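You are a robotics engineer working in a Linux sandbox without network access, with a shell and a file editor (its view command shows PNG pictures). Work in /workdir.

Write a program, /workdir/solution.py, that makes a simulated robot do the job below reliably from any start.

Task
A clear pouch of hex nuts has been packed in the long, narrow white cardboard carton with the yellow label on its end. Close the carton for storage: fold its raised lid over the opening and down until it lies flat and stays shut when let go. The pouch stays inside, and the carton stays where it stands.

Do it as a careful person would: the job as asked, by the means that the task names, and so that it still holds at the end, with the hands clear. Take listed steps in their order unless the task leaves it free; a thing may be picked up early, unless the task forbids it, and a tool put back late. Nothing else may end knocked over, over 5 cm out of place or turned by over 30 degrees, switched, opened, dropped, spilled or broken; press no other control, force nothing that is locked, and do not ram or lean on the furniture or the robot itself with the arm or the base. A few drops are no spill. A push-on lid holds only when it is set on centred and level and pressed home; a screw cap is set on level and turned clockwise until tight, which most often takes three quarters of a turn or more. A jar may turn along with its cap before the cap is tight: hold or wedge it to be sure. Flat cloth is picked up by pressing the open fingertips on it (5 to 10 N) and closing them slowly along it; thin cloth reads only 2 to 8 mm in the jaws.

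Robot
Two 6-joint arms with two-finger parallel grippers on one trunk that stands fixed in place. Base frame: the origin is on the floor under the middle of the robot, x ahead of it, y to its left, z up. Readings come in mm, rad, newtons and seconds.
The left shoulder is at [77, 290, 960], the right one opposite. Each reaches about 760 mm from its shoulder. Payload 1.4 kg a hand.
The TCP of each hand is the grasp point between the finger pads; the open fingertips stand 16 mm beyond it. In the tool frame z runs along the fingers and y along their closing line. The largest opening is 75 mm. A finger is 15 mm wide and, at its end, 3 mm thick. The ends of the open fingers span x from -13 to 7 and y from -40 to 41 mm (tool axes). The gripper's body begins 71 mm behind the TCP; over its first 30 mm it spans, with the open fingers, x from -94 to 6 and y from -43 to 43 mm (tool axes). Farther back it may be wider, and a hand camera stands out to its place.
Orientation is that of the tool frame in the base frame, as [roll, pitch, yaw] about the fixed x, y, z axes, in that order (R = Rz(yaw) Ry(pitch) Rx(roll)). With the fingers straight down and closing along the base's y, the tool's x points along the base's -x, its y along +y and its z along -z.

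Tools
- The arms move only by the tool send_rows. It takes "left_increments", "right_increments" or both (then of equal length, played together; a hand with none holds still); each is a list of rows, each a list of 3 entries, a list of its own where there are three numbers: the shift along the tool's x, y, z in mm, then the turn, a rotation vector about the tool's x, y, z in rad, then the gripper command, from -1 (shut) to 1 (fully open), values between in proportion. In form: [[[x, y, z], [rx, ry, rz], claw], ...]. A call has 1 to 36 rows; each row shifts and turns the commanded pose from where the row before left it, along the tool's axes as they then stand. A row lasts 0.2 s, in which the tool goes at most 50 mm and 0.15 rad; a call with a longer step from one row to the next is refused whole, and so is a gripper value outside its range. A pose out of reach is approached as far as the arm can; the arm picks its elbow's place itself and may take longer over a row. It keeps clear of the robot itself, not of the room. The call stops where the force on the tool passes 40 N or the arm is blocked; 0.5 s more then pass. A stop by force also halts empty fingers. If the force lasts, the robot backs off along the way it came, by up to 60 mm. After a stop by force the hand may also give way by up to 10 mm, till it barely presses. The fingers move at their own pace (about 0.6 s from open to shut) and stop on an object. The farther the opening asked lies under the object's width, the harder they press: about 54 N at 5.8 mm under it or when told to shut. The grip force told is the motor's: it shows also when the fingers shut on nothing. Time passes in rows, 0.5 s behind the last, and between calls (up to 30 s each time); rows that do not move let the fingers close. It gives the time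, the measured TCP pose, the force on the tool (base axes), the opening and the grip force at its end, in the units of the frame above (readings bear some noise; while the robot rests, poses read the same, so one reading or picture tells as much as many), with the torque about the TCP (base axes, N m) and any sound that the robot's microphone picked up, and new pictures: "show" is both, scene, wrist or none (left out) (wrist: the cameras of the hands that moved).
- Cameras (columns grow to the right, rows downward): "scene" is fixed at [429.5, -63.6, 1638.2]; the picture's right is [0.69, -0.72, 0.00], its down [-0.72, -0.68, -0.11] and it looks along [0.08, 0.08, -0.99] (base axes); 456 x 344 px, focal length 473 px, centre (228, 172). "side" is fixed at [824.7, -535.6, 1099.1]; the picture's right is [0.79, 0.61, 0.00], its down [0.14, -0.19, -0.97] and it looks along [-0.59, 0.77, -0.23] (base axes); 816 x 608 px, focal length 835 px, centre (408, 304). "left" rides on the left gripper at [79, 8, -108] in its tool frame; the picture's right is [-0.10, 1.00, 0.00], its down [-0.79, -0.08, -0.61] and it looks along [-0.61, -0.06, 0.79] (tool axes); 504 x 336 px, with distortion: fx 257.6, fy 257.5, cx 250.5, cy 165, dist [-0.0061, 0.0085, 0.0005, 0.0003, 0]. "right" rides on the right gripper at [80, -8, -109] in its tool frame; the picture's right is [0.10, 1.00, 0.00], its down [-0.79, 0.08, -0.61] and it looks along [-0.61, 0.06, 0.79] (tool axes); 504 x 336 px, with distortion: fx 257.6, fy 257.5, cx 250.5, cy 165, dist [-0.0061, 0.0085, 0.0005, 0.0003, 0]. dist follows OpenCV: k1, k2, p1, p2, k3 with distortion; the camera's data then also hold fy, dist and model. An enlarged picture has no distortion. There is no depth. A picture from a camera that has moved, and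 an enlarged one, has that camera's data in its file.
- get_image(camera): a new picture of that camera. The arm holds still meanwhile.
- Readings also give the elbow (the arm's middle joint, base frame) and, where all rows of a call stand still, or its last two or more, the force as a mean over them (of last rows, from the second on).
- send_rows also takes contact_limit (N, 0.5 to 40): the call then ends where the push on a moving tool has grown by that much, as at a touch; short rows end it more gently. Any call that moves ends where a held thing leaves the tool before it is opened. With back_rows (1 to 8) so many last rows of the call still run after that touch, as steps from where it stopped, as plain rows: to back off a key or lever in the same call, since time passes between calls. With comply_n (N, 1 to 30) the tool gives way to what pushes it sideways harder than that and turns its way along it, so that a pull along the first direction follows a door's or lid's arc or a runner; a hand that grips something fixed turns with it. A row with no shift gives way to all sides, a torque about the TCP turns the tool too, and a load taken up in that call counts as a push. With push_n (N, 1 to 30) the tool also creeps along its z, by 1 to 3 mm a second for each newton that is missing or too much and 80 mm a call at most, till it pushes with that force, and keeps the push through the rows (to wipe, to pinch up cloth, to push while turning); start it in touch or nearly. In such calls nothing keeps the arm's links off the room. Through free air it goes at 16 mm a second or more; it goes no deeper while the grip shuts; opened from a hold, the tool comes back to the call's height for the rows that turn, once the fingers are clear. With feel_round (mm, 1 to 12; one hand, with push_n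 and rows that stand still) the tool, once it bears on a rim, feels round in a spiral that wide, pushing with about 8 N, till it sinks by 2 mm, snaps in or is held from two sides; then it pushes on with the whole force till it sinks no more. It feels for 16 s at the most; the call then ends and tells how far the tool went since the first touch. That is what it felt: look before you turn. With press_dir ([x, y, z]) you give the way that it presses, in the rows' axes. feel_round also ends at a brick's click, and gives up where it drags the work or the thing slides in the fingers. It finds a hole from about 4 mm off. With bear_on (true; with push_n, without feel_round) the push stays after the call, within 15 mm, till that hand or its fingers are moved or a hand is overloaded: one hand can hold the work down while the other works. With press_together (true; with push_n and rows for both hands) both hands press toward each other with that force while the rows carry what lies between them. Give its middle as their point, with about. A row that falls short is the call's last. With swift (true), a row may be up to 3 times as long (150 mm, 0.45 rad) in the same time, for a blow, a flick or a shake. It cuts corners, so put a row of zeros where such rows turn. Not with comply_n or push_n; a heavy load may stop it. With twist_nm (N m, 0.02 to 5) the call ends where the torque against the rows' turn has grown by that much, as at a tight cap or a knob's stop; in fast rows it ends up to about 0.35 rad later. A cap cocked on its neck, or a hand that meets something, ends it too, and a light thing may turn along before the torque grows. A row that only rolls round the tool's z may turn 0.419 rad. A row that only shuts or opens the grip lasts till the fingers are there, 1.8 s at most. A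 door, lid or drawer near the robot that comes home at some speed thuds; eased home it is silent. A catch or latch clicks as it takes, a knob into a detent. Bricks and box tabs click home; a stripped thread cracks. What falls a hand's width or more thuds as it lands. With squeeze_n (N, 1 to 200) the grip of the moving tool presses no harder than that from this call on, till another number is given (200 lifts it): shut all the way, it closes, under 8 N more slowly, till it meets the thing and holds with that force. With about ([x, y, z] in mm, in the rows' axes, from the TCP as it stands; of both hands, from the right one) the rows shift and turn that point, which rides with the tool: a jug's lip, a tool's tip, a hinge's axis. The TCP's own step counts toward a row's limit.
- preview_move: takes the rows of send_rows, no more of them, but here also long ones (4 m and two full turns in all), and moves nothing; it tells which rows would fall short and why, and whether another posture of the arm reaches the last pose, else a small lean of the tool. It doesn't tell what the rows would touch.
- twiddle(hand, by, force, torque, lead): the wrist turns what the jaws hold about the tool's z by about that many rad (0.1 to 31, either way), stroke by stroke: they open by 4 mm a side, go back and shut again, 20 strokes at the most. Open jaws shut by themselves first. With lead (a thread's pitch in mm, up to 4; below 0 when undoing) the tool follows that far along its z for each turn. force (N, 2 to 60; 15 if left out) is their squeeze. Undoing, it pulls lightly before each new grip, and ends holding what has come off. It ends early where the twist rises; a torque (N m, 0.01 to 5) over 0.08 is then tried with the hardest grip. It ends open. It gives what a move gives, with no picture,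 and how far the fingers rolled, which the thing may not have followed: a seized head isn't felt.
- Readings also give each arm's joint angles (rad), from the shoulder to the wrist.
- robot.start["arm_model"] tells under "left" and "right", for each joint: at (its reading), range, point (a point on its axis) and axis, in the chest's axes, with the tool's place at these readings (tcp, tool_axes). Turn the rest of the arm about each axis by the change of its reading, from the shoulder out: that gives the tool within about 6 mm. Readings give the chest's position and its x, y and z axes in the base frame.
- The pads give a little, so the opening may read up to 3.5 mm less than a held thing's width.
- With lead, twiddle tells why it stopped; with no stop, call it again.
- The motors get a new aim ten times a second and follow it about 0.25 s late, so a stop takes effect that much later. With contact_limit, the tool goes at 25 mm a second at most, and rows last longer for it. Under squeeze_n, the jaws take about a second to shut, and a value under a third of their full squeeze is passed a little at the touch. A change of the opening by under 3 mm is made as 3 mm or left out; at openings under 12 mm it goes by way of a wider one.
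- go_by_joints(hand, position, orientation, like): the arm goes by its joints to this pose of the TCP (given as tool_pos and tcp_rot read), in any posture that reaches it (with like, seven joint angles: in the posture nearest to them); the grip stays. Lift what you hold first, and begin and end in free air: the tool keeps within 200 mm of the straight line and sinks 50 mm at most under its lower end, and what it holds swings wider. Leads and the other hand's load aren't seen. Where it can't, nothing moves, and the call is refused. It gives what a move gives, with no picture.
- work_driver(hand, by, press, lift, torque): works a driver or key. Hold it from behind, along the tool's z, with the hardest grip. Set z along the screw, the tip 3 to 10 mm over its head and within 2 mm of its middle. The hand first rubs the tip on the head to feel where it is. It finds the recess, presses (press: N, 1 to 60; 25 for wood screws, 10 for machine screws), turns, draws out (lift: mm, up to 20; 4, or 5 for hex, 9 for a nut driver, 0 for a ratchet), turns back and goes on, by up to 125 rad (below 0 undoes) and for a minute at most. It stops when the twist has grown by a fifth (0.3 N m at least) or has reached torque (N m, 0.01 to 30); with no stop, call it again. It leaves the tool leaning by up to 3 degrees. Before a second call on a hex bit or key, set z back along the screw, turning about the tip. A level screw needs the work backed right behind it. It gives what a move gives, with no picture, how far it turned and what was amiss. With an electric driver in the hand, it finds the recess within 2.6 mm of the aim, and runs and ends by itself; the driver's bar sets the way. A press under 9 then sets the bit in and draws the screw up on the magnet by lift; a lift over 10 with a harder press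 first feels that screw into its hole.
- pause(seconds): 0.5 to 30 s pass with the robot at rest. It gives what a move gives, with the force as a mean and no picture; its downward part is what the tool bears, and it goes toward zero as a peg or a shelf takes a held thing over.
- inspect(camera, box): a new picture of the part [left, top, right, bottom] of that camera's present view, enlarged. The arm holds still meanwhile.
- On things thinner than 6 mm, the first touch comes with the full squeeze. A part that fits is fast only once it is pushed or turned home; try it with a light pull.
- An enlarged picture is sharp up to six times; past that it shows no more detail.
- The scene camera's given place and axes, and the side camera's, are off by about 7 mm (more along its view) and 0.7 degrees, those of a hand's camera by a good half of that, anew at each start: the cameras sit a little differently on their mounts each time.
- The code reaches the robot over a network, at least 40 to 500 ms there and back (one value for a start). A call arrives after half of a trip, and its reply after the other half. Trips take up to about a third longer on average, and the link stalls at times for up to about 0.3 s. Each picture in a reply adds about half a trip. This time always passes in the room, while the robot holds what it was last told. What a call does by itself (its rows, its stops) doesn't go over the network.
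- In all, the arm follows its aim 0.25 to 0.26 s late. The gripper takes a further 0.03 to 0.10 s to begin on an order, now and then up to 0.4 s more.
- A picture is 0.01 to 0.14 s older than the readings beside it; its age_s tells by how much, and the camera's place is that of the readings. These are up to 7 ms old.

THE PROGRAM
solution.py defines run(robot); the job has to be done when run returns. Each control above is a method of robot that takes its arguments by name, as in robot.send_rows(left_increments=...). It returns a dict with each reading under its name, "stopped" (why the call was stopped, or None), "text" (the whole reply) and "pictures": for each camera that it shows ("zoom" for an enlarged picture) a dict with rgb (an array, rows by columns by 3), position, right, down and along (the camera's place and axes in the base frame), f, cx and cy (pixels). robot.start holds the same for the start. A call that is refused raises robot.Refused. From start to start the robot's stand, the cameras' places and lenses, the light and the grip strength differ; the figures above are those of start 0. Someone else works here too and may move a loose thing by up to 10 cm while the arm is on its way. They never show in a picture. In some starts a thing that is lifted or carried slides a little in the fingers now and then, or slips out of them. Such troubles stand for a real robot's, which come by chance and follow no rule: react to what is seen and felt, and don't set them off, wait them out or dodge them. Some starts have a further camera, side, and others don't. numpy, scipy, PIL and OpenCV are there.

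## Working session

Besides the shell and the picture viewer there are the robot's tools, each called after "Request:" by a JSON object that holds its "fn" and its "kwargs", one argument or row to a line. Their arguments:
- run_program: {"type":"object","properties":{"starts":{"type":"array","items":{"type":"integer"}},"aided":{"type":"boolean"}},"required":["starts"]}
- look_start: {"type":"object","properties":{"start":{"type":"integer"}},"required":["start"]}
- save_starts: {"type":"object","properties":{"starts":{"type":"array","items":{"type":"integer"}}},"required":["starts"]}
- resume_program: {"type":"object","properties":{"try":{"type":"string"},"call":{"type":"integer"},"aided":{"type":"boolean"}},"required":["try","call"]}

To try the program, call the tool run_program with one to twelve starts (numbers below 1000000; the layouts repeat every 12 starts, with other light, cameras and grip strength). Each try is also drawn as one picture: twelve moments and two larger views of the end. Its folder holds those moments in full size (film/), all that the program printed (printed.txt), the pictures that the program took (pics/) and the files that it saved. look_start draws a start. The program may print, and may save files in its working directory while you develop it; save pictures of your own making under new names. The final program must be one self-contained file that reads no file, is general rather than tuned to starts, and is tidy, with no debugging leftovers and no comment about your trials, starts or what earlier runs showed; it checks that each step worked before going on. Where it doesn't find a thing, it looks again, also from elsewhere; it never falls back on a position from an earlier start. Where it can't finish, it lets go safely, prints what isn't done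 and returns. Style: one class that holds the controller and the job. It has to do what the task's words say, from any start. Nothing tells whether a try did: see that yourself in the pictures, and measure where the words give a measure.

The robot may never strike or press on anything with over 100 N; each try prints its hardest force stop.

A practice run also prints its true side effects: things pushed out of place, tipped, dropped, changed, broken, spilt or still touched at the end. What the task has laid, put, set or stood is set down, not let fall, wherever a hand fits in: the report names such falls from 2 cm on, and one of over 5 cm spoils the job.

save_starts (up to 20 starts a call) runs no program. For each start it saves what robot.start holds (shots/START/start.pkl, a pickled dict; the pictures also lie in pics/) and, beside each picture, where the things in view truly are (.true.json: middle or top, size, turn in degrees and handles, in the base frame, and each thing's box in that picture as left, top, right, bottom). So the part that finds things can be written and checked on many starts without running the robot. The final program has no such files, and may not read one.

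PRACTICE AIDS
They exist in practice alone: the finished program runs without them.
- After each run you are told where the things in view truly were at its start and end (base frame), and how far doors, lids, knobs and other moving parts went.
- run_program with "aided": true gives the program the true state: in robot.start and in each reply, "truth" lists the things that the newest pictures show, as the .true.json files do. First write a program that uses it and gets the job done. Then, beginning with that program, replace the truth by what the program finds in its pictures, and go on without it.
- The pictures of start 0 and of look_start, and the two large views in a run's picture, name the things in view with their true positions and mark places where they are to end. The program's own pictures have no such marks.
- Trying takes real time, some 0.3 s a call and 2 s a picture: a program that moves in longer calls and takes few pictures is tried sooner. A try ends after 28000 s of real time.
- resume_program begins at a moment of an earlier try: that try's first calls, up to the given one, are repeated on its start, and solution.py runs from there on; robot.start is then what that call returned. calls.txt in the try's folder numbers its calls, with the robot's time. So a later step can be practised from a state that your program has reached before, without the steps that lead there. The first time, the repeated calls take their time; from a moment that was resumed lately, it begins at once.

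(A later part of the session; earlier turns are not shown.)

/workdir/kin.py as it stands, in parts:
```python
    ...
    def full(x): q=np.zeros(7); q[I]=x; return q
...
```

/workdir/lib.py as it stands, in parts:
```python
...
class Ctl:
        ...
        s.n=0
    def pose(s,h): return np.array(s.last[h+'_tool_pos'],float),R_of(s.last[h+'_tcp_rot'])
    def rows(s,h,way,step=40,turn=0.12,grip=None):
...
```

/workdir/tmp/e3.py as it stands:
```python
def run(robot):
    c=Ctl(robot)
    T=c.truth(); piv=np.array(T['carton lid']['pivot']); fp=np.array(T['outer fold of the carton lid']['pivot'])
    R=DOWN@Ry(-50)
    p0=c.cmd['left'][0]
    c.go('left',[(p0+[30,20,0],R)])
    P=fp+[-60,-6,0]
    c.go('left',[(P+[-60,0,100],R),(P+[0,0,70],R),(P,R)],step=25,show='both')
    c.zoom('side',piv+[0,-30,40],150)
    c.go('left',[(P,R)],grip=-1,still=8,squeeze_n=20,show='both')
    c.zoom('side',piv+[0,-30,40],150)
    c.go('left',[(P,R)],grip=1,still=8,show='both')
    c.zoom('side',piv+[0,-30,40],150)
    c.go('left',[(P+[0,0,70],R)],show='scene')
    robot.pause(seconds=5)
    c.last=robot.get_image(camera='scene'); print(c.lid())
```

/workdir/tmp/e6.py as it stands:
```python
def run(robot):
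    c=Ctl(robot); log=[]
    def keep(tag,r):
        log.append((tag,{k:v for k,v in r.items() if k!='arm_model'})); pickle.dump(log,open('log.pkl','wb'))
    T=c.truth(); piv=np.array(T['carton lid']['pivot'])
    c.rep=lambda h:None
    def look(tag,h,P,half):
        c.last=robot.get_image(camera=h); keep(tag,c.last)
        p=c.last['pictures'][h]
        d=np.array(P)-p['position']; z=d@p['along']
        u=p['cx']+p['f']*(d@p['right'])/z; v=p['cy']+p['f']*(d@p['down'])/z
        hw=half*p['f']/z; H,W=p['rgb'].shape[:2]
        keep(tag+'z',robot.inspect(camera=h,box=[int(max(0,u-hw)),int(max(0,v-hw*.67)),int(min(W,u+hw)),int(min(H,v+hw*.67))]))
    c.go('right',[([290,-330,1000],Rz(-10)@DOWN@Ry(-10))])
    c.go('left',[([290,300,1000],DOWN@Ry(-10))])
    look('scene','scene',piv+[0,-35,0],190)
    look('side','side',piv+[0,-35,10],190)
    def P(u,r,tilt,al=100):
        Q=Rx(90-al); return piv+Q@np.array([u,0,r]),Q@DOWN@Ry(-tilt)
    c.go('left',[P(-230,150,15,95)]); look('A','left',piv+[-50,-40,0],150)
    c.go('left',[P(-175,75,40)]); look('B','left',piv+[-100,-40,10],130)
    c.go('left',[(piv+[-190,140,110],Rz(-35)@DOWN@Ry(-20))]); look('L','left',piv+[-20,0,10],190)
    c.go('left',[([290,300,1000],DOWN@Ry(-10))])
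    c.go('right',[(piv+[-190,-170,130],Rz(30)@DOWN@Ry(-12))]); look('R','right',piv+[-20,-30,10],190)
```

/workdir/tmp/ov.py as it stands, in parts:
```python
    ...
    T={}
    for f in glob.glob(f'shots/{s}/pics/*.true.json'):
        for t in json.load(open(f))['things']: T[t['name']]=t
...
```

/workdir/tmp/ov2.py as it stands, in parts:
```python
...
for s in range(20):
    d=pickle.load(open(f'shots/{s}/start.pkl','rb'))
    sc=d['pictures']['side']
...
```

View /workdir/tmp/t.png

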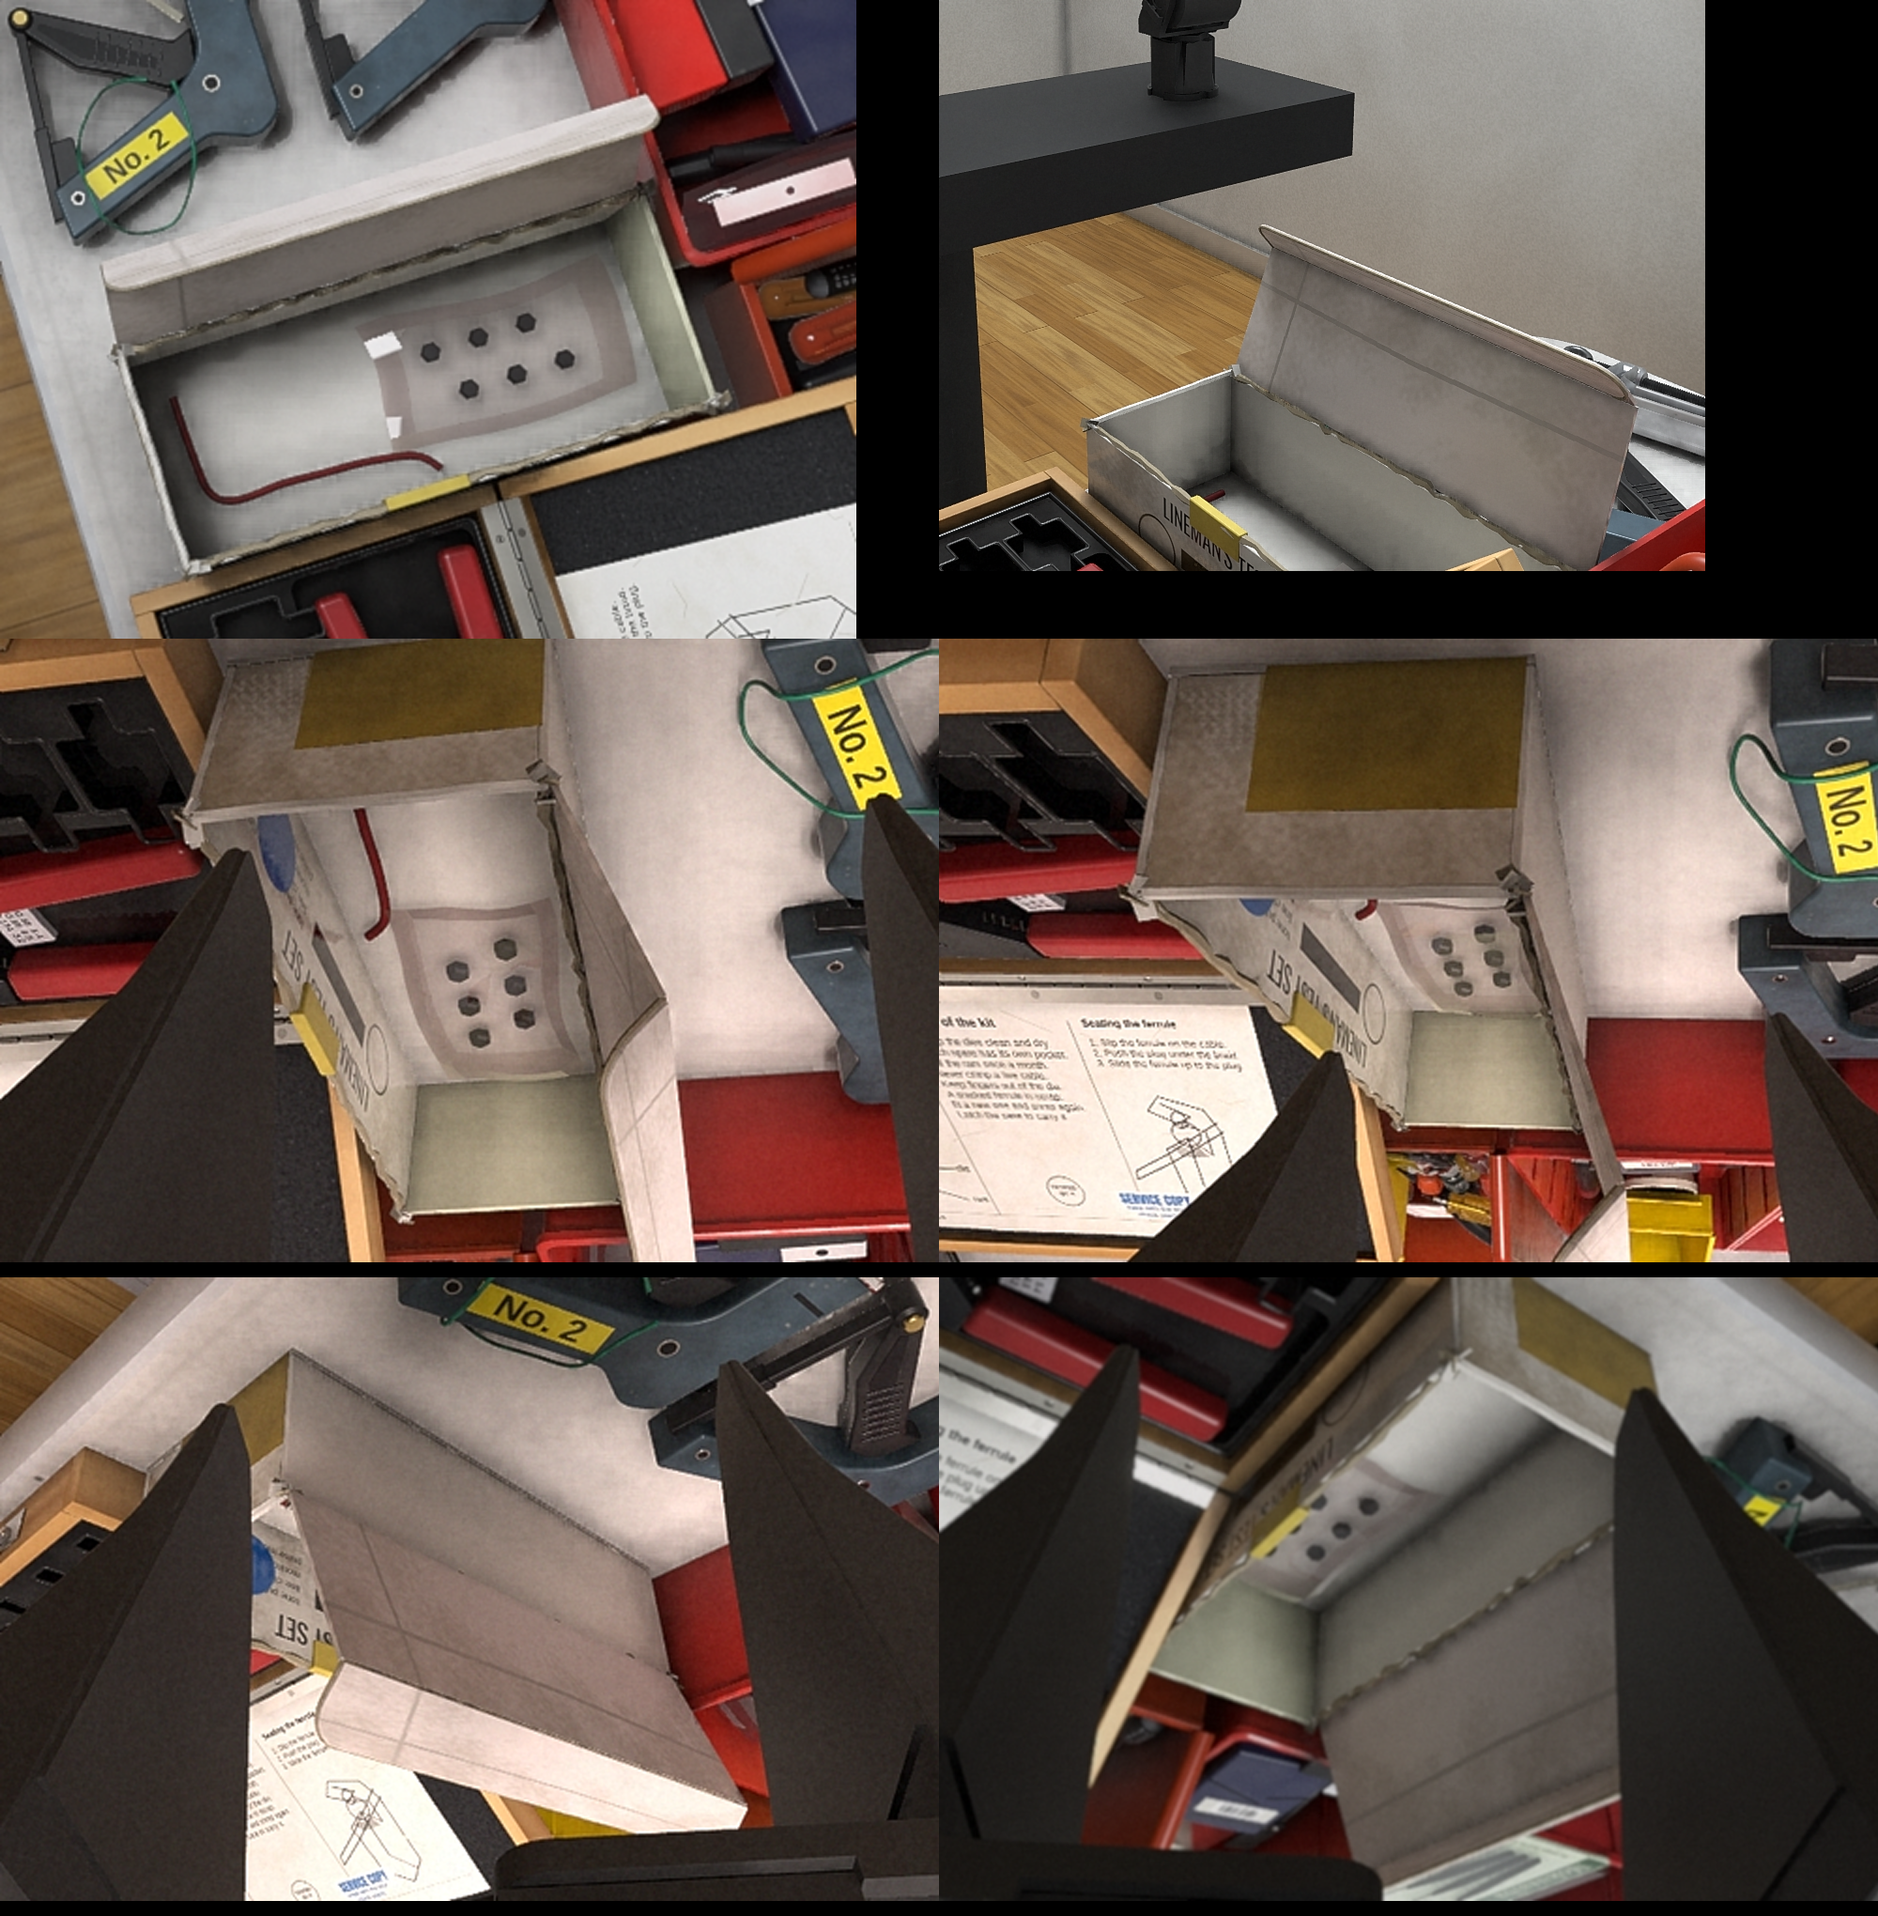

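```bash
cd /workdir; cat > tmp/ba.py <<'E'
import pickle,numpy as np
from scipy.optimize import least_squares
from scipy.spatial.transform import Rotation as Rot
np.set_printoptions(precision=1,suppress=True)
L=dict(pickle.load(open(f'runs/007_start2/log.pkl','rb')))
piv=np.array([590,31.4,808])
obs={'scenez':((0,0,2),dict(NB=(122,359),NF=(196,575),FB=(655,193),FF=(731,407),CN=(103,269),CF=(656,96),T0=(393,511),T1=(475,486),FBb=(617,232))),
'sidez':((1,0,1),dict(NB=(1251,376),NF=(1103,429),CN=(1289,252),CF=(1660,412),NBi=(1248,479),T0=(1213,506),T1=(1260,541))),
'Az':((0,1,2),dict(NF=(193,828),NB=(554,793),FF=(408,1231),NFb=(230,675),CN=(673,1012),LTF=(298,758),LTB=(547,735),LBF=(314,666),FFb=(424,1101),T0=(300,1024),T1=(335,1088))),
'Bz':((1,1,2),dict(NF=(1150,905),NB=(1537,903),NFb=(1185,684),NBb=(1556,664),LTF=(1264,823),LTB=(1538,818),LBF=(1283,675),LBB=(1547,667),FF=(1422,1141),FB=(1602,1145),FFb=(1434,1025),FBo=(1610,1032),CN=(1644,1204))),
'Lz':((0,2,2),dict(NBb=(295,1369),FBo=(660,1597),NB=(289,1510),FB=(680,1697),CN=(346,1685),CF=(757,1832))),
'Rz':((1,2,2),dict(NF=(1477,1372),FB=(1335,1747),FBb=(1337,1636)))}
P0=dict(NB=(-120,-1,1),NF=(-120,-102,1),FB=(124,-1,1),FF=(124,-102,1),CN=(-118,26.5,72.8),CF=(120,26.5,72.8),T0=(-25,-102,2),T1=(15,-102,2),FBb=(122,-3,-66),NBi=(-118,-3,-66),NFb=(-120,-102,-68),NBb=(-120,-1,-68),
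 LTF=(-120,-72,-20),LTB=(-120,-3,-20),LBF=(-120,-72,-67),LBB=(-120,-3,-67),FFb=(122,-100,-66),FBo=(124,-1,-68))
N=list(P0);V=list(obs)
def f(x,pr=False):
    P=x[:3*len(N)].reshape(-1,3);C=x[3*len(N):].reshape(-1,6);r=[]
    for k,v in enumerate(V):
        p=L[v]['pictures']['zoom'];(tx,ty,s),o=obs[v]
        A=Rot.from_rotvec(np.radians(C[k,3:])).as_matrix()@np.array([p['right'],p['down'],p['along']]).T
        for n,(a,b) in o.items():
            uv=(np.array([a,b])/.952-[tx*1000,ty*680]+.5)/s
            d=(P[N.index(n)]+piv-p['position']-C[k,:3])@A
            e=d[:2]/d[2]*p['f']+[p['cx'],p['cy']]-uv; r+=list(e/1.)
            if pr and np.abs(e).max()>1.5: print(v,n,e)
        r+=list(C[k,:3]/(7 if k<2 else 12))+list(C[k,3:]/(.7 if k<2 else 4))
    for n in N:
        sg=np.array([6,4,3.])
        if n in('CN','CF'): sg=np.array([6,.7,.7])
        if n in('NB','FB'): sg=np.array([6,1,1])
        if n in('NFb','NBb','FBo'): sg=np.array([6,4,.7])
        r+=list((P[N.index(n)]-P0[n])/sg)
    return np.array(r)
x=least_squares(f,np.r_[np.array([P0[n] for n in N],float).ravel(),np.zeros(6*len(V))]).x
f(x,1)
for n,p in zip(N,x[:3*len(N)].reshape(-1,3)): print(n,p)
for v,c in zip(V,x[3*len(N):].reshape(-1,6)): print(v,c)
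E
python3 tmp/ba.py
```

```text
sidez NB [-1.7  0.7]
sidez NF [1.7 0.2]
Lz NB [-0.4  1.6]
Lz FB [-0.3  2.4]
NB [-121.1   -1.4    0.4]
NF [-120.1 -101.9    0.5]
FB [125.8  -1.4  -0.8]
FF [ 125.8 -101.4    0.9]
CN [-119.4   26.5   72.7]
CF [116.7  27.3  73.2]
T0 [-28.5 -99.8   0.7]
T1 [   8.1 -100.1    2.1]
FBb [123.   -7.2 -65.1]
NBi [-119.2   -3.2  -65.7]
NFb [-118.7 -104.7  -67.7]
NBb [-120.8   -1.9  -67.8]
LTF [-123.1  -73.5  -20.7]
LTB [-121.9   -3.4  -22. ]
LBF [-118.6  -77.3  -69. ]
LBB [-120.9   -4.   -67.1]
FFb [ 124.9 -100.4  -66. ]
FBo [133.1  -2.7 -67.5]
scenez [ 6.3 -5.8  1.2  0.9 -0.5 -0.9]
sidez [-6.6 -1.1 -0.5 -0.2  0.5 -0.2]
Az [ 5.7  3.5 -3.6  2.9 -0.4 -2.1]
Bz [ 7.1  4.8 -1.5  3.4  0.2 -1.3]
Lz [ 4.1 -4.8  0.9  3.  -0.1 -1.8]
Rz [ 4.1 -0.5  2.8 -1.3  0.5 -1.2]
```

```bash
cd /workdir; cat > vision.py <<'E'
import cv2
import numpy as np
from scipy.ndimage import gaussian_filter1d, map_coordinates
from scipy.spatial.transform import Rotation

# The carton in its own frame (mm): the origin is the middle of the lid's hinge, u runs along the
# hinge away from the label, v from the opening across the hinge, w up.
NEAR, FAR, FRONT, BACK, RIM, FOOT = -121.0, 125.5, -101.5, -1.4, 0.5, -68.0
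PANEL, FOLD = 77.5, 24.0  # the lid: a main panel and, beyond a crease, its narrow outer fold
BENCH = 740.0             # the height at which the search for the carton begins

# A state of the carton: the hinge's middle (mm), its heading, the lid's angle (0 is shut) and the
# fold's bend (0 is straight), then the rotation vector by which the hand truly lies off its
# reading (all in degrees).
PLACE, YAW, LID, BEND, LEAN = slice(0, 3), 3, 4, 5, slice(6, 9)


def turn(axis, degrees):
    return Rotation.from_euler(axis, degrees, degrees=True).as_matrix()


def lean(vector):
    return Rotation.from_rotvec(vector, degrees=True).as_matrix()


class Shape:
    """The carton's edges and faces. A point is (u, v, w, way along the panel, way along the fold)."""

    def __init__(self):
        def body(u, v, w):
            return np.array([u, v, w, 0.0, 0.0])

        def lid(u, along):
            return np.array([u, 0.0, 0.0, min(along, PANEL), max(along - PANEL, 0.0)])

        plan = [(NEAR, BACK), (NEAR, FRONT), (FAR, FRONT), (FAR, BACK)]
        rim = [body(u, v, RIM) for u, v in plan]
        foot = [body(u, v, FOOT) for u, v in plan]
        panel = [lid(NEAR + 1, 0), lid(NEAR + 1.5, PANEL), lid(FAR - 8.5, PANEL), lid(FAR - 1, 0)]
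        fold = [panel[1], lid(NEAR + 2, PANEL + FOLD), lid(FAR - 11, PANEL + FOLD), panel[2]]
        label = [body(NEAR, v, w) for v, w in ((-4, -67), (-4, -21.5), (-75, -21.5), (-75, -67))]
        walls = [[rim[i - 1], rim[i], foot[i], foot[i - 1]] for i in range(4)]
        self.faces = np.array(walls + [panel, fold])
        lines = [(ring[i - 1], ring[i]) for ring in (rim, foot) for i in range(4)]
        lines += list(zip(rim, foot)) + [(label[1], label[2]), (label[2], label[3])]
        lines += [(ring[i], ring[i + 1]) for ring in (panel, fold) for i in range(3)]
        pieces = []
        for a, b in lines:
            cuts = np.linspace(0, 1, max(1, round(np.linalg.norm(b - a) / 18)) + 1)
            pieces += [(a + s * (b - a), a + t * (b - a)) for s, t in zip(cuts, cuts[1:])]
        self.edges = np.array(pieces)
        self.label = self.spread(label, 4, 4)
        self.tape = np.array([body(u, FRONT + 1, RIM + 1) for u in (-24, -17, -10, -3, 4)])
        self.top = self.spread(rim, 4, 9)
        self.lid = np.vstack([self.spread(panel, 4, 9), self.spread(fold, 1, 9)])

    @staticmethod
    def spread(quad, across, along):
        """Points spread evenly over a face."""
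        a, b, c, d = quad
        return np.array([(1 - t) * (a + s * (b - a)) + t * (d + s * (c - d))
                         for s in (np.arange(across) + 0.5) / across
                         for t in (np.arange(along) + 0.5) / along])

    @staticmethod
    def placed(points, states):
        """Where the points (..., 5) lie in each of the states: (states, ..., 3)."""
        yaw, panel, bend = np.radians(states[:, [YAW, LID, BEND]]).T
        axes = np.zeros((len(states), 5, 3))
        axes[:, :3] = np.eye(3)
        for row, angle in ((3, panel), (4, panel - bend)):
            axes[:, row, 1], axes[:, row, 2] = -np.cos(angle), np.sin(angle)
        axes = axes @ Rotation.from_rotvec(np.outer(yaw, [0, 0, -1])).as_matrix()
        world = points.reshape(-1, 5) @ axes + states[:, None, PLACE]
        return world.reshape(len(states), *points.shape[:-1], 3)

    def unhidden(self, points, state, eye):
        """Which points no face of the carton hides from the eye."""
        rays = self.placed(points, state[None])[0] - eye
        free = np.ones(len(points), bool)
        for a, b, _, d in self.placed(self.faces, state[None])[0]:
            normal = np.cross(b - a, d - a)
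            normal /= np.linalg.norm(normal)
            depth = rays @ normal
            share = ((a - eye) @ normal) / np.where(np.abs(depth) < 1e-9, 1e-9, depth)
            hit = (eye + share[:, None] * rays - a) @ np.linalg.pinv(np.array([b - a, d - a]))
            behind = (share > 0) & ((1 - share) * np.abs(depth) > 3)
            free &= ~(behind & np.all((hit > 0) & (hit < 1), axis=1))
        return free


CARTON = Shape()


class View:
    """One picture, and the fit of the carton's shape to it."""

    def __init__(self, picture, tool=None):
        self.eye = np.array(picture['position'], float)
        self.axes = np.array([picture['right'], picture['down'], picture['along']], float).T
        self.focal = np.array([picture['f'], picture.get('fy', picture['f'])])
        self.centre = np.array([picture['cx'], picture['cy']]) - 0.5
        self.pivot = self.eye if tool is None else tool[0]
        rgb = picture['rgb']
        if picture.get('dist') is not None:
            lens = np.eye(3)
            lens[[0, 1], [0, 1]], lens[:2, 2] = self.focal, self.centre
            rgb = cv2.undistort(rgb, lens, np.array(picture['dist'], float))
        self.rgb = rgb
        self.free = np.zeros(rgb.shape[:2], np.uint8)
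        self.free[4:-4, 4:-4] = 1
        if tool is not None:
            self.hide_hand(*tool)
        self.read_colours(np.log(cv2.GaussianBlur(rgb.astype(np.float32), (0, 0), 0.8) + 12))
        self.blurred = {}

    def hide_hand(self, tcp, axes):
        """Leaves out the part of the picture that the open hand covers."""
        finger = np.array([(-13, 37, 16), (7, 37, 16), (7, 41, 16), (-13, 41, 16), (-70, 37, -70),
                           (-12, 37, -70), (-12, 84, -70), (-70, 84, -70)])
        body = np.array([(x, y, z) for x in (-94, -12) for y in (-70, 70) for z in (-62, -140)])
        hand = np.zeros_like(self.free)
        for part in (finger, finger * [1, -1, 1], body):
            outline = self.pixels((tcp + part @ axes.T - self.eye) @ self.axes)
            cv2.fillConvexPoly(hand, cv2.convexHull(outline.round().astype(np.int32)), 1)
        self.free[cv2.dilate(hand, np.ones((13, 13), np.uint8)) > 0] = 0

    def read_colours(self, log):
        """Maps of yellow, of pale card and of the contrast, free of the light's strength and cast."""
        light = log.mean(axis=2)
        tint = np.dstack([log[..., 0] - log[..., 1], log[..., 1] - log[..., 2]])
        bright, cast = tint[light > np.median(light)], np.zeros(2)
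        for reach in (0.3, 0.2, 0.1, 0.1):
            neutral = bright[np.linalg.norm(bright - cast, axis=1) < reach]
            cast = np.median(neutral, axis=0) if len(neutral) else cast
        tint = tint - cast.astype(np.float32)
        self.yellow = np.clip((tint[..., 1] - 1.5 * np.abs(tint[..., 0]) - 0.1) / 0.25, 0, 1)
        self.pale = np.exp(-(tint ** 2).sum(axis=2) / 0.25 ** 2)
        self.pale *= np.clip((light - np.percentile(light, 92) + 1.3) / 0.4, 0, 1)
        channels = np.dstack([light, tint * 0.8])
        self.slope = [cv2.Sobel(channels, cv2.CV_32F, *way, scale=1 / 8) for way in ((1, 0), (0, 1))]
        self.channels = channels

    def edge_maps(self, blur):
        """How well an edge of each of 16 directions is borne out at each pixel."""
        if blur not in self.blurred:
            angles = np.arange(16) * np.pi / 16
            across = np.array([np.linalg.norm(np.cos(a) * self.slope[1] - np.sin(a) * self.slope[0], axis=2)
                               for a in angles], np.float32)
            strength = np.maximum(across - 1.5 * np.roll(across, 8, axis=0), 0) / (across + 0.03)
            self.blurred[blur] = np.array([cv2.GaussianBlur(s * self.free, (0, 0), blur) for s in strength])
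        return self.blurred[blur]

    def pixels(self, seen):
        return seen[..., :2] / np.maximum(seen[..., 2:], 5) * self.focal + self.centre

    def project(self, points, states):
        world = CARTON.placed(points.reshape(-1, 5), states) - self.pivot
        seen = world @ (lean(states[:, LEAN]) @ self.axes) + (self.pivot - self.eye) @ self.axes
        return self.pixels(seen).reshape(len(states), *points.shape[:-1], 2)

    def cell(self, pixels):
        height, width = self.free.shape
        return (np.clip(pixels[..., 1] + 0.5, 0, height - 1).astype(int),
                np.clip(pixels[..., 0] + 0.5, 0, width - 1).astype(int))

    def shown(self, points, state):
        """Those of the points, or of the pieces of edge, that the carton itself does not hide."""
        eye = self.pivot + lean(state[LEAN]) @ (self.eye - self.pivot)
        middles = points.mean(axis=1) if points.ndim == 3 else points
        return points[CARTON.unhidden(middles, state, eye)]

    def mean(self, image, points, states, unseen):
        """The mean of a map over the points; those out of sight count as `unseen`."""
        if len(points) == 0:
            return np.full(len(states), unseen)
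        cell = self.cell(self.project(points, states))
        return np.where(self.free[cell], image[cell], unseen).mean(axis=1)

    def rate(self, states, like, blur):
        """How well each state matches the picture; what is hidden is taken from the state `like`."""
        ends = self.project(self.shown(CARTON.edges, like), states)
        step = ends[:, :, 1] - ends[:, :, 0]
        way = np.round(np.arctan2(step[..., 1], step[..., 0]) * 16 / np.pi).astype(int) % 16
        cell = self.cell((ends[:, :, 0] + ends[:, :, 1]) / 2)
        edges = np.where(self.free[cell], self.edge_maps(blur)[(way, *cell)], 0.12).mean(axis=1)
        pale = self.mean(self.pale, np.vstack([CARTON.top, CARTON.lid]), states, 0.6)
        label = self.mean(self.yellow, self.shown(CARTON.label, like), states, 0.0)
        tape = self.mean(cv2.dilate(self.yellow, np.ones((2 * blur + 1,) * 2)), CARTON.tape, states, 0.0)
        return edges + 0.3 * pale + 0.15 * label + 0.05 * tape

    def profiles(self, state, reach):
        """The visible pieces of edge, their normals and the contrast across them, off by +-reach."""
        pieces = self.shown(CARTON.edges, state)
        ends = self.project(pieces, state[None])[0]
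        step = ends[:, 1] - ends[:, 0]
        length = np.linalg.norm(step, axis=1)
        keep = (length > 2.5) & (self.free[self.cell(ends)].sum(axis=1) == 2)
        pieces, ends, step, length = pieces[keep], ends[keep], step[keep], length[keep]
        normal = step[:, ::-1] * [-1, 1] / length[:, None]
        along = ends[:, None, 0] + np.linspace(0.05, 0.95, 7)[:, None] * step[:, None]
        grid = along[:, :, None] + np.arange(-reach - 1, reach + 2)[:, None] * normal[:, None, None]
        values = np.stack([map_coordinates(self.channels[..., c], (grid[..., 1], grid[..., 0]), order=1,
                                           mode='nearest') for c in range(3)], axis=-1).mean(axis=1)
        contrast = np.linalg.norm(values[:, 2:] - values[:, :-2], axis=2) / 2
        contrast *= self.free[self.cell(grid[:, 3, 1:-1])]
        return pieces.mean(axis=1), normal, gaussian_filter1d(contrast, 0.8, axis=1)

    def refine(self, state, guess, doubt):
        """Draws the state's edges onto the picture's; gives it, with the share of edges found."""
        state, found = state.copy(), 0.0
        for reach in (7, 7, 5, 5, 4, 4, 4):
            points, normal, contrast = self.profiles(state, reach)
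            if len(points) < 20:
                return state, 0.0
            offsets = np.arange(-reach, reach + 1)
            peak = np.argmax(np.sqrt(contrast) * np.exp(-0.5 * (offsets / (0.8 * reach)) ** 2), axis=1)
            near = contrast ** 4 * (np.abs(offsets - offsets[peak][:, None]) <= 1) + 1e-20
            miss = near @ offsets / near.sum(axis=1)
            strength = contrast[np.arange(len(peak)), peak]
            weight = strength / (strength + 0.02)
            found = float(np.mean((strength > 0.012) & (np.abs(miss) < 1.5)))
            moved = self.project(points, np.vstack([state, state + 0.1 * np.eye(9)]))
            slopes = ((moved[1:] - moved[0]) * normal).sum(axis=2).T / 0.1
            change = np.zeros(9)
            for _ in range(4):
                trust = weight / (1 + ((miss - slopes @ change) / (0.3 * reach)) ** 2) ** 2 / 1.5 ** 2
                change = np.linalg.solve(slopes.T * trust @ slopes + np.diag(doubt ** -2.0),
                                         slopes.T * trust @ miss + (guess - state) / doubt ** 2)
            state += change
        return state, found

    def best(self, starts, guesses, doubt):
        """Refines each start; gives the best state, its rating and the share of its edges found."""
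        fits = []
        for start, guess in zip(starts, guesses):
            state, found = self.refine(start, guess, doubt)
            rating = self.rate(state[None], state, 1)[0] - 0.002 * (((state - guess) / doubt) ** 2).sum()
            fits.append((state, rating, found))
        return max(fits, key=lambda fit: fit[1] + 0.3 * fit[2])

    def fit(self, guess, doubt):
        """The state that matches the picture best, within some `doubt` of the guess."""
        random, starts = np.random.default_rng(0), []
        for _ in range(4):
            cloud = guess + doubt * random.standard_normal((2500, 9))
            for blur in (6, 4, 3, 2, 2):
                rating = self.rate(cloud, guess, blur) - 0.002 * (((cloud - guess) / doubt) ** 2).sum(axis=1)
                elite = cloud[np.argsort(-rating)[:40]]
                pick = random.integers(0, len(elite), (3, 600))
                cloud = np.vstack([elite, elite[pick[0]] + 0.4 * (elite[pick[1]] - elite[pick[2]])])
            starts.append(elite[0])
        return self.best(starts, [guess] * len(starts), doubt)

    def search(self, height, angle, bend):
        """Looks for the carton all over the reach of the arms, with its lid at about that angle."""
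        x, y = np.meshgrid(np.arange(380, 860, 6.0), np.arange(-420, 420, 6.0))
        middles = np.column_stack([x.ravel(), y.ravel(), np.full(x.size, height - FOOT)])
        seen = (middles - self.eye) @ self.axes
        paleness = 0.0
        for dx, dy in np.ndindex(5, 5):
            paleness += self.pale[self.cell(self.pixels(seen + 18 * ([dx - 2, dy - 2, 0] @ self.axes)))] / 25
        middles = middles[(paleness > 0.6) & (self.free[self.cell(self.pixels(seen))] > 0)]
        if len(middles) == 0:
            return None
        starts = []
        for yaw in np.arange(-180, 180, 5.0):
            states = np.zeros((len(middles), 9))
            states[:, PLACE] = middles - turn('z', yaw) @ [0, FRONT / 2, 0]
            states[:, [YAW, LID, BEND]] = yaw, angle, bend
            like = np.r_[600, 0, states[0, 2:]]
            rating = self.rate(states, like, 2)
            starts.append((rating.max(), states[rating.argmax()]))
        starts = [state for _, state in sorted(starts, key=lambda start: -start[0])[:8]]
        return self.best(starts, starts, np.array([20, 20, 15, 6, 12, 12, 0.01, 0.01, 0.01]))
E
cat > dbg.py <<'E'
import pickle, glob, json, numpy as np, cv2, time
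from vision import *
np.set_printoptions(precision=1,suppress=True,linewidth=200)
def tool_of(r,h): return np.array(r[h+'_tool_pos'],float),Rotation.from_euler('xyz',r[h+'_tcp_rot']).as_matrix()
def true_state(things):
    T={t['name']:t for t in things}
    if 'carton lid' not in T: return None
    l=T['carton lid']; a=l['axis']
    b=T.get('outer fold of the carton lid',{}).get('now',-58.5)+58
    return np.array([*l['pivot'],np.degrees(np.arctan2(-a[1],-a[0])),l['now'],b,0,0,0],float)
def draw(v,state,s=2,crop=True,txt=''):
    im=v.rgb.copy(); im[v.free==0]=(im[v.free==0]*.6+[0,0,60]).astype(np.uint8)
    im=cv2.resize(im,None,fx=s,fy=s,interpolation=cv2.INTER_CUBIC)
    e=(v.project(v.shown(CARTON.edges,state),state[None])[0]+.5)*s-.5
    for a,b in e:
        m=(a+b)/2; a=m+(a-m)*.6; b=m+(b-m)*.6
        cv2.line(im,tuple((a*8).astype(int)),tuple((b*8).astype(int)),(0,255,0),1,cv2.LINE_AA,3)
    if crop:
        c=e.reshape(-1,2); c=(c.min(0)+c.max(0))/2; w,h=crop if isinstance(crop,tuple) else (480,440)
        x0=int(np.clip(c[0]-w/2,0,im.shape[1]-w)); y0=int(np.clip(c[1]-h/2,0,im.shape[0]-h)); im=im[y0:y0+h,x0:x0+w].copy()
    cv2.putText(im,txt,(3,14),0,.5,(255,255,0),1,cv2.LINE_AA)
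    return im
def sheet(ims,cols,f='tmp/t.png'):
    H=max(i.shape[0] for i in ims);W=max(i.shape[1] for i in ims)
    ims=[np.pad(i,((0,H-i.shape[0]),(0,W-i.shape[1]),(0,0))) for i in ims]
    while len(ims)%cols: ims.append(np.zeros_like(ims[0]))
    cv2.imwrite(f,np.vstack([np.hstack(ims[i:i+cols]) for i in range(0,len(ims),cols)])[:,:,::-1])
def shot(s):
    d=pickle.load(open(f'shots/{s}/start.pkl','rb'))
    th=sum([json.load(open(f))['things'] for f in glob.glob(f'shots/{s}/pics/*.true.json')],[])
    return d,true_state(th)
E
cat > tmp/t1.py <<'E'
import sys; sys.path.insert(0,'/workdir')
from dbg import *
ims=[]
for s in range(20):
    d,t=shot(s); t0=time.time()
    v=View(d['pictures']['scene']); st,r,f=v.search(740,110,58)
    print(s,(st-t)[:6],'%.2f %.2f'%(r,f),'%.1fs'%(time.time()-t0))
    ims.append(draw(v,st,crop=(390,390),txt=str(s)))
sheet(ims,5)
E
python3 tmp/t1.py
```

```text
0 [14.9 -1.5 -5.9 -0.8  3.7  9.2] 0.76 0.78 6.4s
1 [-9.4  2.3 15.5  0.1  1.9  8.6] 0.73 0.82 7.0s
2 [-12.   -6.4  -1.2   0.6   4.6   9.1] 0.74 0.84 6.2s
3 [-7.4 -3.   7.4  0.   0.6  5.2] 0.77 0.85 9.4s
4 [ 7.8 -2.4 -4.9  0.2  3.5 10.5] 0.78 0.90 5.4s
5 [ 9.5  4.4 18.8 -0.3  0.6  4.5] 0.64 0.66 4.4s
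6 [ 123.7 -277.4   -5.5  -89.5   -1.4   -4.1] 0.68 0.65 10.1s
7 [ 7.   9.6 10.5  0.2  2.6  8.7] 0.75 0.86 6.5s
8 [ 0.5 -6.3 15.5 -0.7  3.3  7.2] 0.74 0.79 8.7s
9 [-5.1 -3.7 16.7 -0.2  2.9  7.3] 0.76 0.79 9.6s
10 [-1.6  6.  -0.7 -0.3  1.4  8.5] 0.77 0.93 7.5s
11 [ 1.9 -1.5 21.6 -0.6  2.5  6.9] 0.80 0.94 8.6s
12 [-10.8  -1.1  16.6  -0.7  -0.1   4.7] 0.71 0.84 8.5s
13 [15.8  3.6  9.4 -0.5  1.9  8.5] 0.79 0.89 5.5s
14 [ 7.   3.6 -8.1  0.4  2.7  9.2] 0.79 0.90 4.5s
15 [13.1 -6.1 -3.3 -0.1  2.9 10.2] 0.74 0.75 6.9s
16 [-8.1 -1.7 12.1 -0.3  1.4  7.2] 0.78 0.84 9.0s
17 [10.7 10.3 25.8  0.  -0.3  5.4] 0.78 0.79 10.0s
18 [16.5 -0.4 11.3  0.1  1.2  5.4] 0.71 0.92 5.3s
19 [-14.9   3.6   8.4   0.1   1.8   5.8] 0.75 0.87 9.2s
```

View /workdir/tmp/t.png

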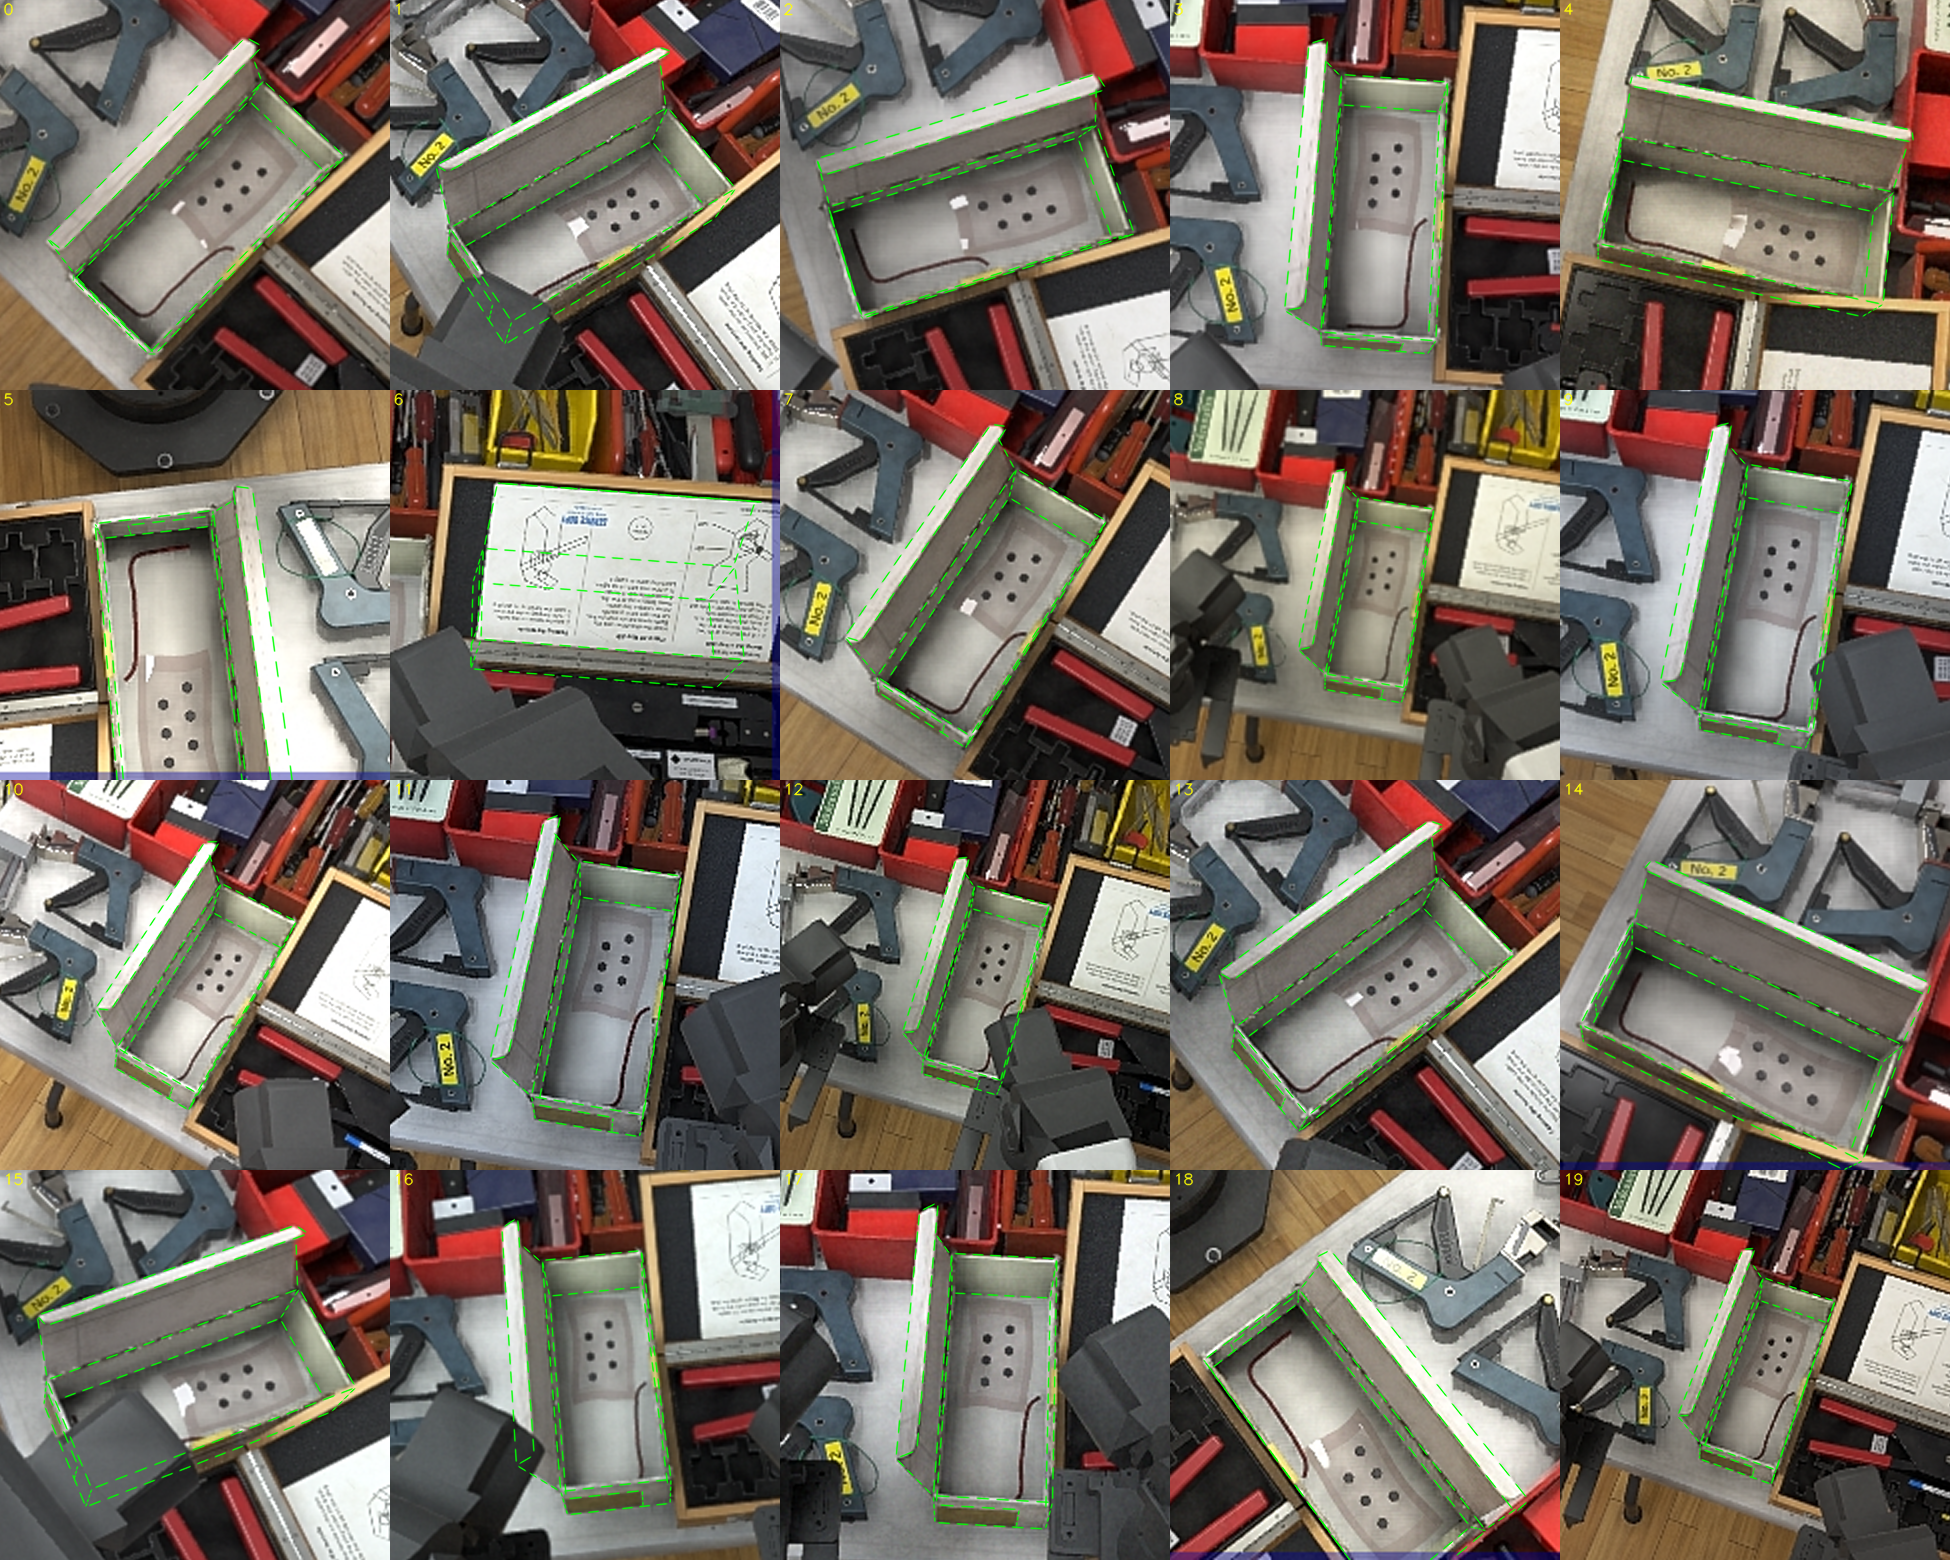

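```bash
cd /workdir; cat > tmp/t2.py <<'E'
import sys; sys.path.insert(0,'/workdir')
from dbg import *
ims=[]; rng=np.random.default_rng(1)
for run in('006_start0','006_start1','006_start5'):
    L=dict(pickle.load(open(f'runs/{run}/log.pkl','rb')))
    for tag in('A','B','C','B2','B3','A3'):
        r=L[tag]; t=true_state(r['truth']); t0=time.time()
        v=View(r['pictures']['left'],tool_of(r,'left'))
        doubt=np.array([12,12,12,.7,5,10,3.5,3.5,3.5])
        g=t+np.r_[rng.normal(0,10,3),0,0,0,0,0,0]
        st,rt,f=v.fit(g,doubt)
        print(run,tag,st-t,'%.2f %.2f'%(rt,f),'%.1fs'%(time.time()-t0))
        if run!='006_start5': ims.append(draw(v,st,crop=(480,500),txt=run+tag))
sheet(ims,4)
E
python3 tmp/t2.py
```

```text
006_start0 A [-3.4 -8.5  3.2  0.4  0.6  5.4  3.   2.1 -3.9] 0.79 0.79 0.9s
006_start0 B [ -0.9 -10.6   8.    0.3   1.5   1.6   5.2   2.4  -3.9] 0.82 0.72 0.8s
006_start0 C [ 1.8 -8.1  9.2  0.2  2.5  4.7  4.8  2.3 -3.9] 0.53 0.86 0.8s
006_start0 B2 [  1.5 -11.8   4.7   0.3  -0.2   3.9   5.4   2.7  -4. ] 0.75 0.78 0.9s
006_start0 B3 [  3.  -17.7   5.7   0.3   0.6  -0.4   3.8   3.   -4.4] 0.81 0.82 0.8s
006_start0 A3 [ -1.5 -14.8  -6.1   0.4   0.    0.6   2.6   3.3  -4.6] 0.90 0.86 0.7s
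006_start1 A [-6.5 -6.7  7.  -0.1  0.7  8.2  1.3  3.5  3.2] 0.85 0.90 0.8s
006_start1 B [10.   0.8 11.3 -0.1 -1.3 -1.9  1.5 -1.   4.7] 0.82 0.70 0.8s
006_start1 C [-6.2 -1.5 12.4 -0.2  0.4  1.7 -0.7  4.   1.9] 0.61 0.95 0.8s
006_start1 B2 [-8.8 -5.7 10.2 -0.   2.6 -1.8 -0.1  4.   2.4] 0.75 0.80 0.8s
006_start1 B3 [ -7.1 -13.    9.9   0.    0.5  -0.8  -1.7   4.5   1.3] 0.82 0.89 0.8s
006_start1 A3 [ -6.6 -14.7   3.5   0.2   2.   -0.6  -0.1   4.1   2.5] 0.77 0.81 0.8s
006_start5 A [-1.7 -6.5  2.2 -0.2  3.4  8.5 -3.1  2.7  2.5] 0.90 0.92 0.8s
006_start5 B [-3.3 -0.7  4.2 -0.2  0.9  3.  -2.9  2.4  1. ] 0.85 0.80 0.8s
006_start5 C [ 0.1  2.3  4.9 -0.1  0.2  4.3 -3.   1.9  0.9] 0.61 0.94 0.8s
006_start5 B2 [-3.6  1.8  3.8 -0.1 -1.1 -1.7 -2.2  2.3  1.4] 0.81 0.83 0.8s
006_start5 B3 [-1.4 -4.8  4.   0.1  0.4 -0.3 -3.9  2.8  0.6] 0.85 0.85 0.8s
006_start5 A3 [-2.6 -5.   0.4  0.1  0.1  0.6 -2.7  3.   2.2] 0.84 0.87 0.8s
```

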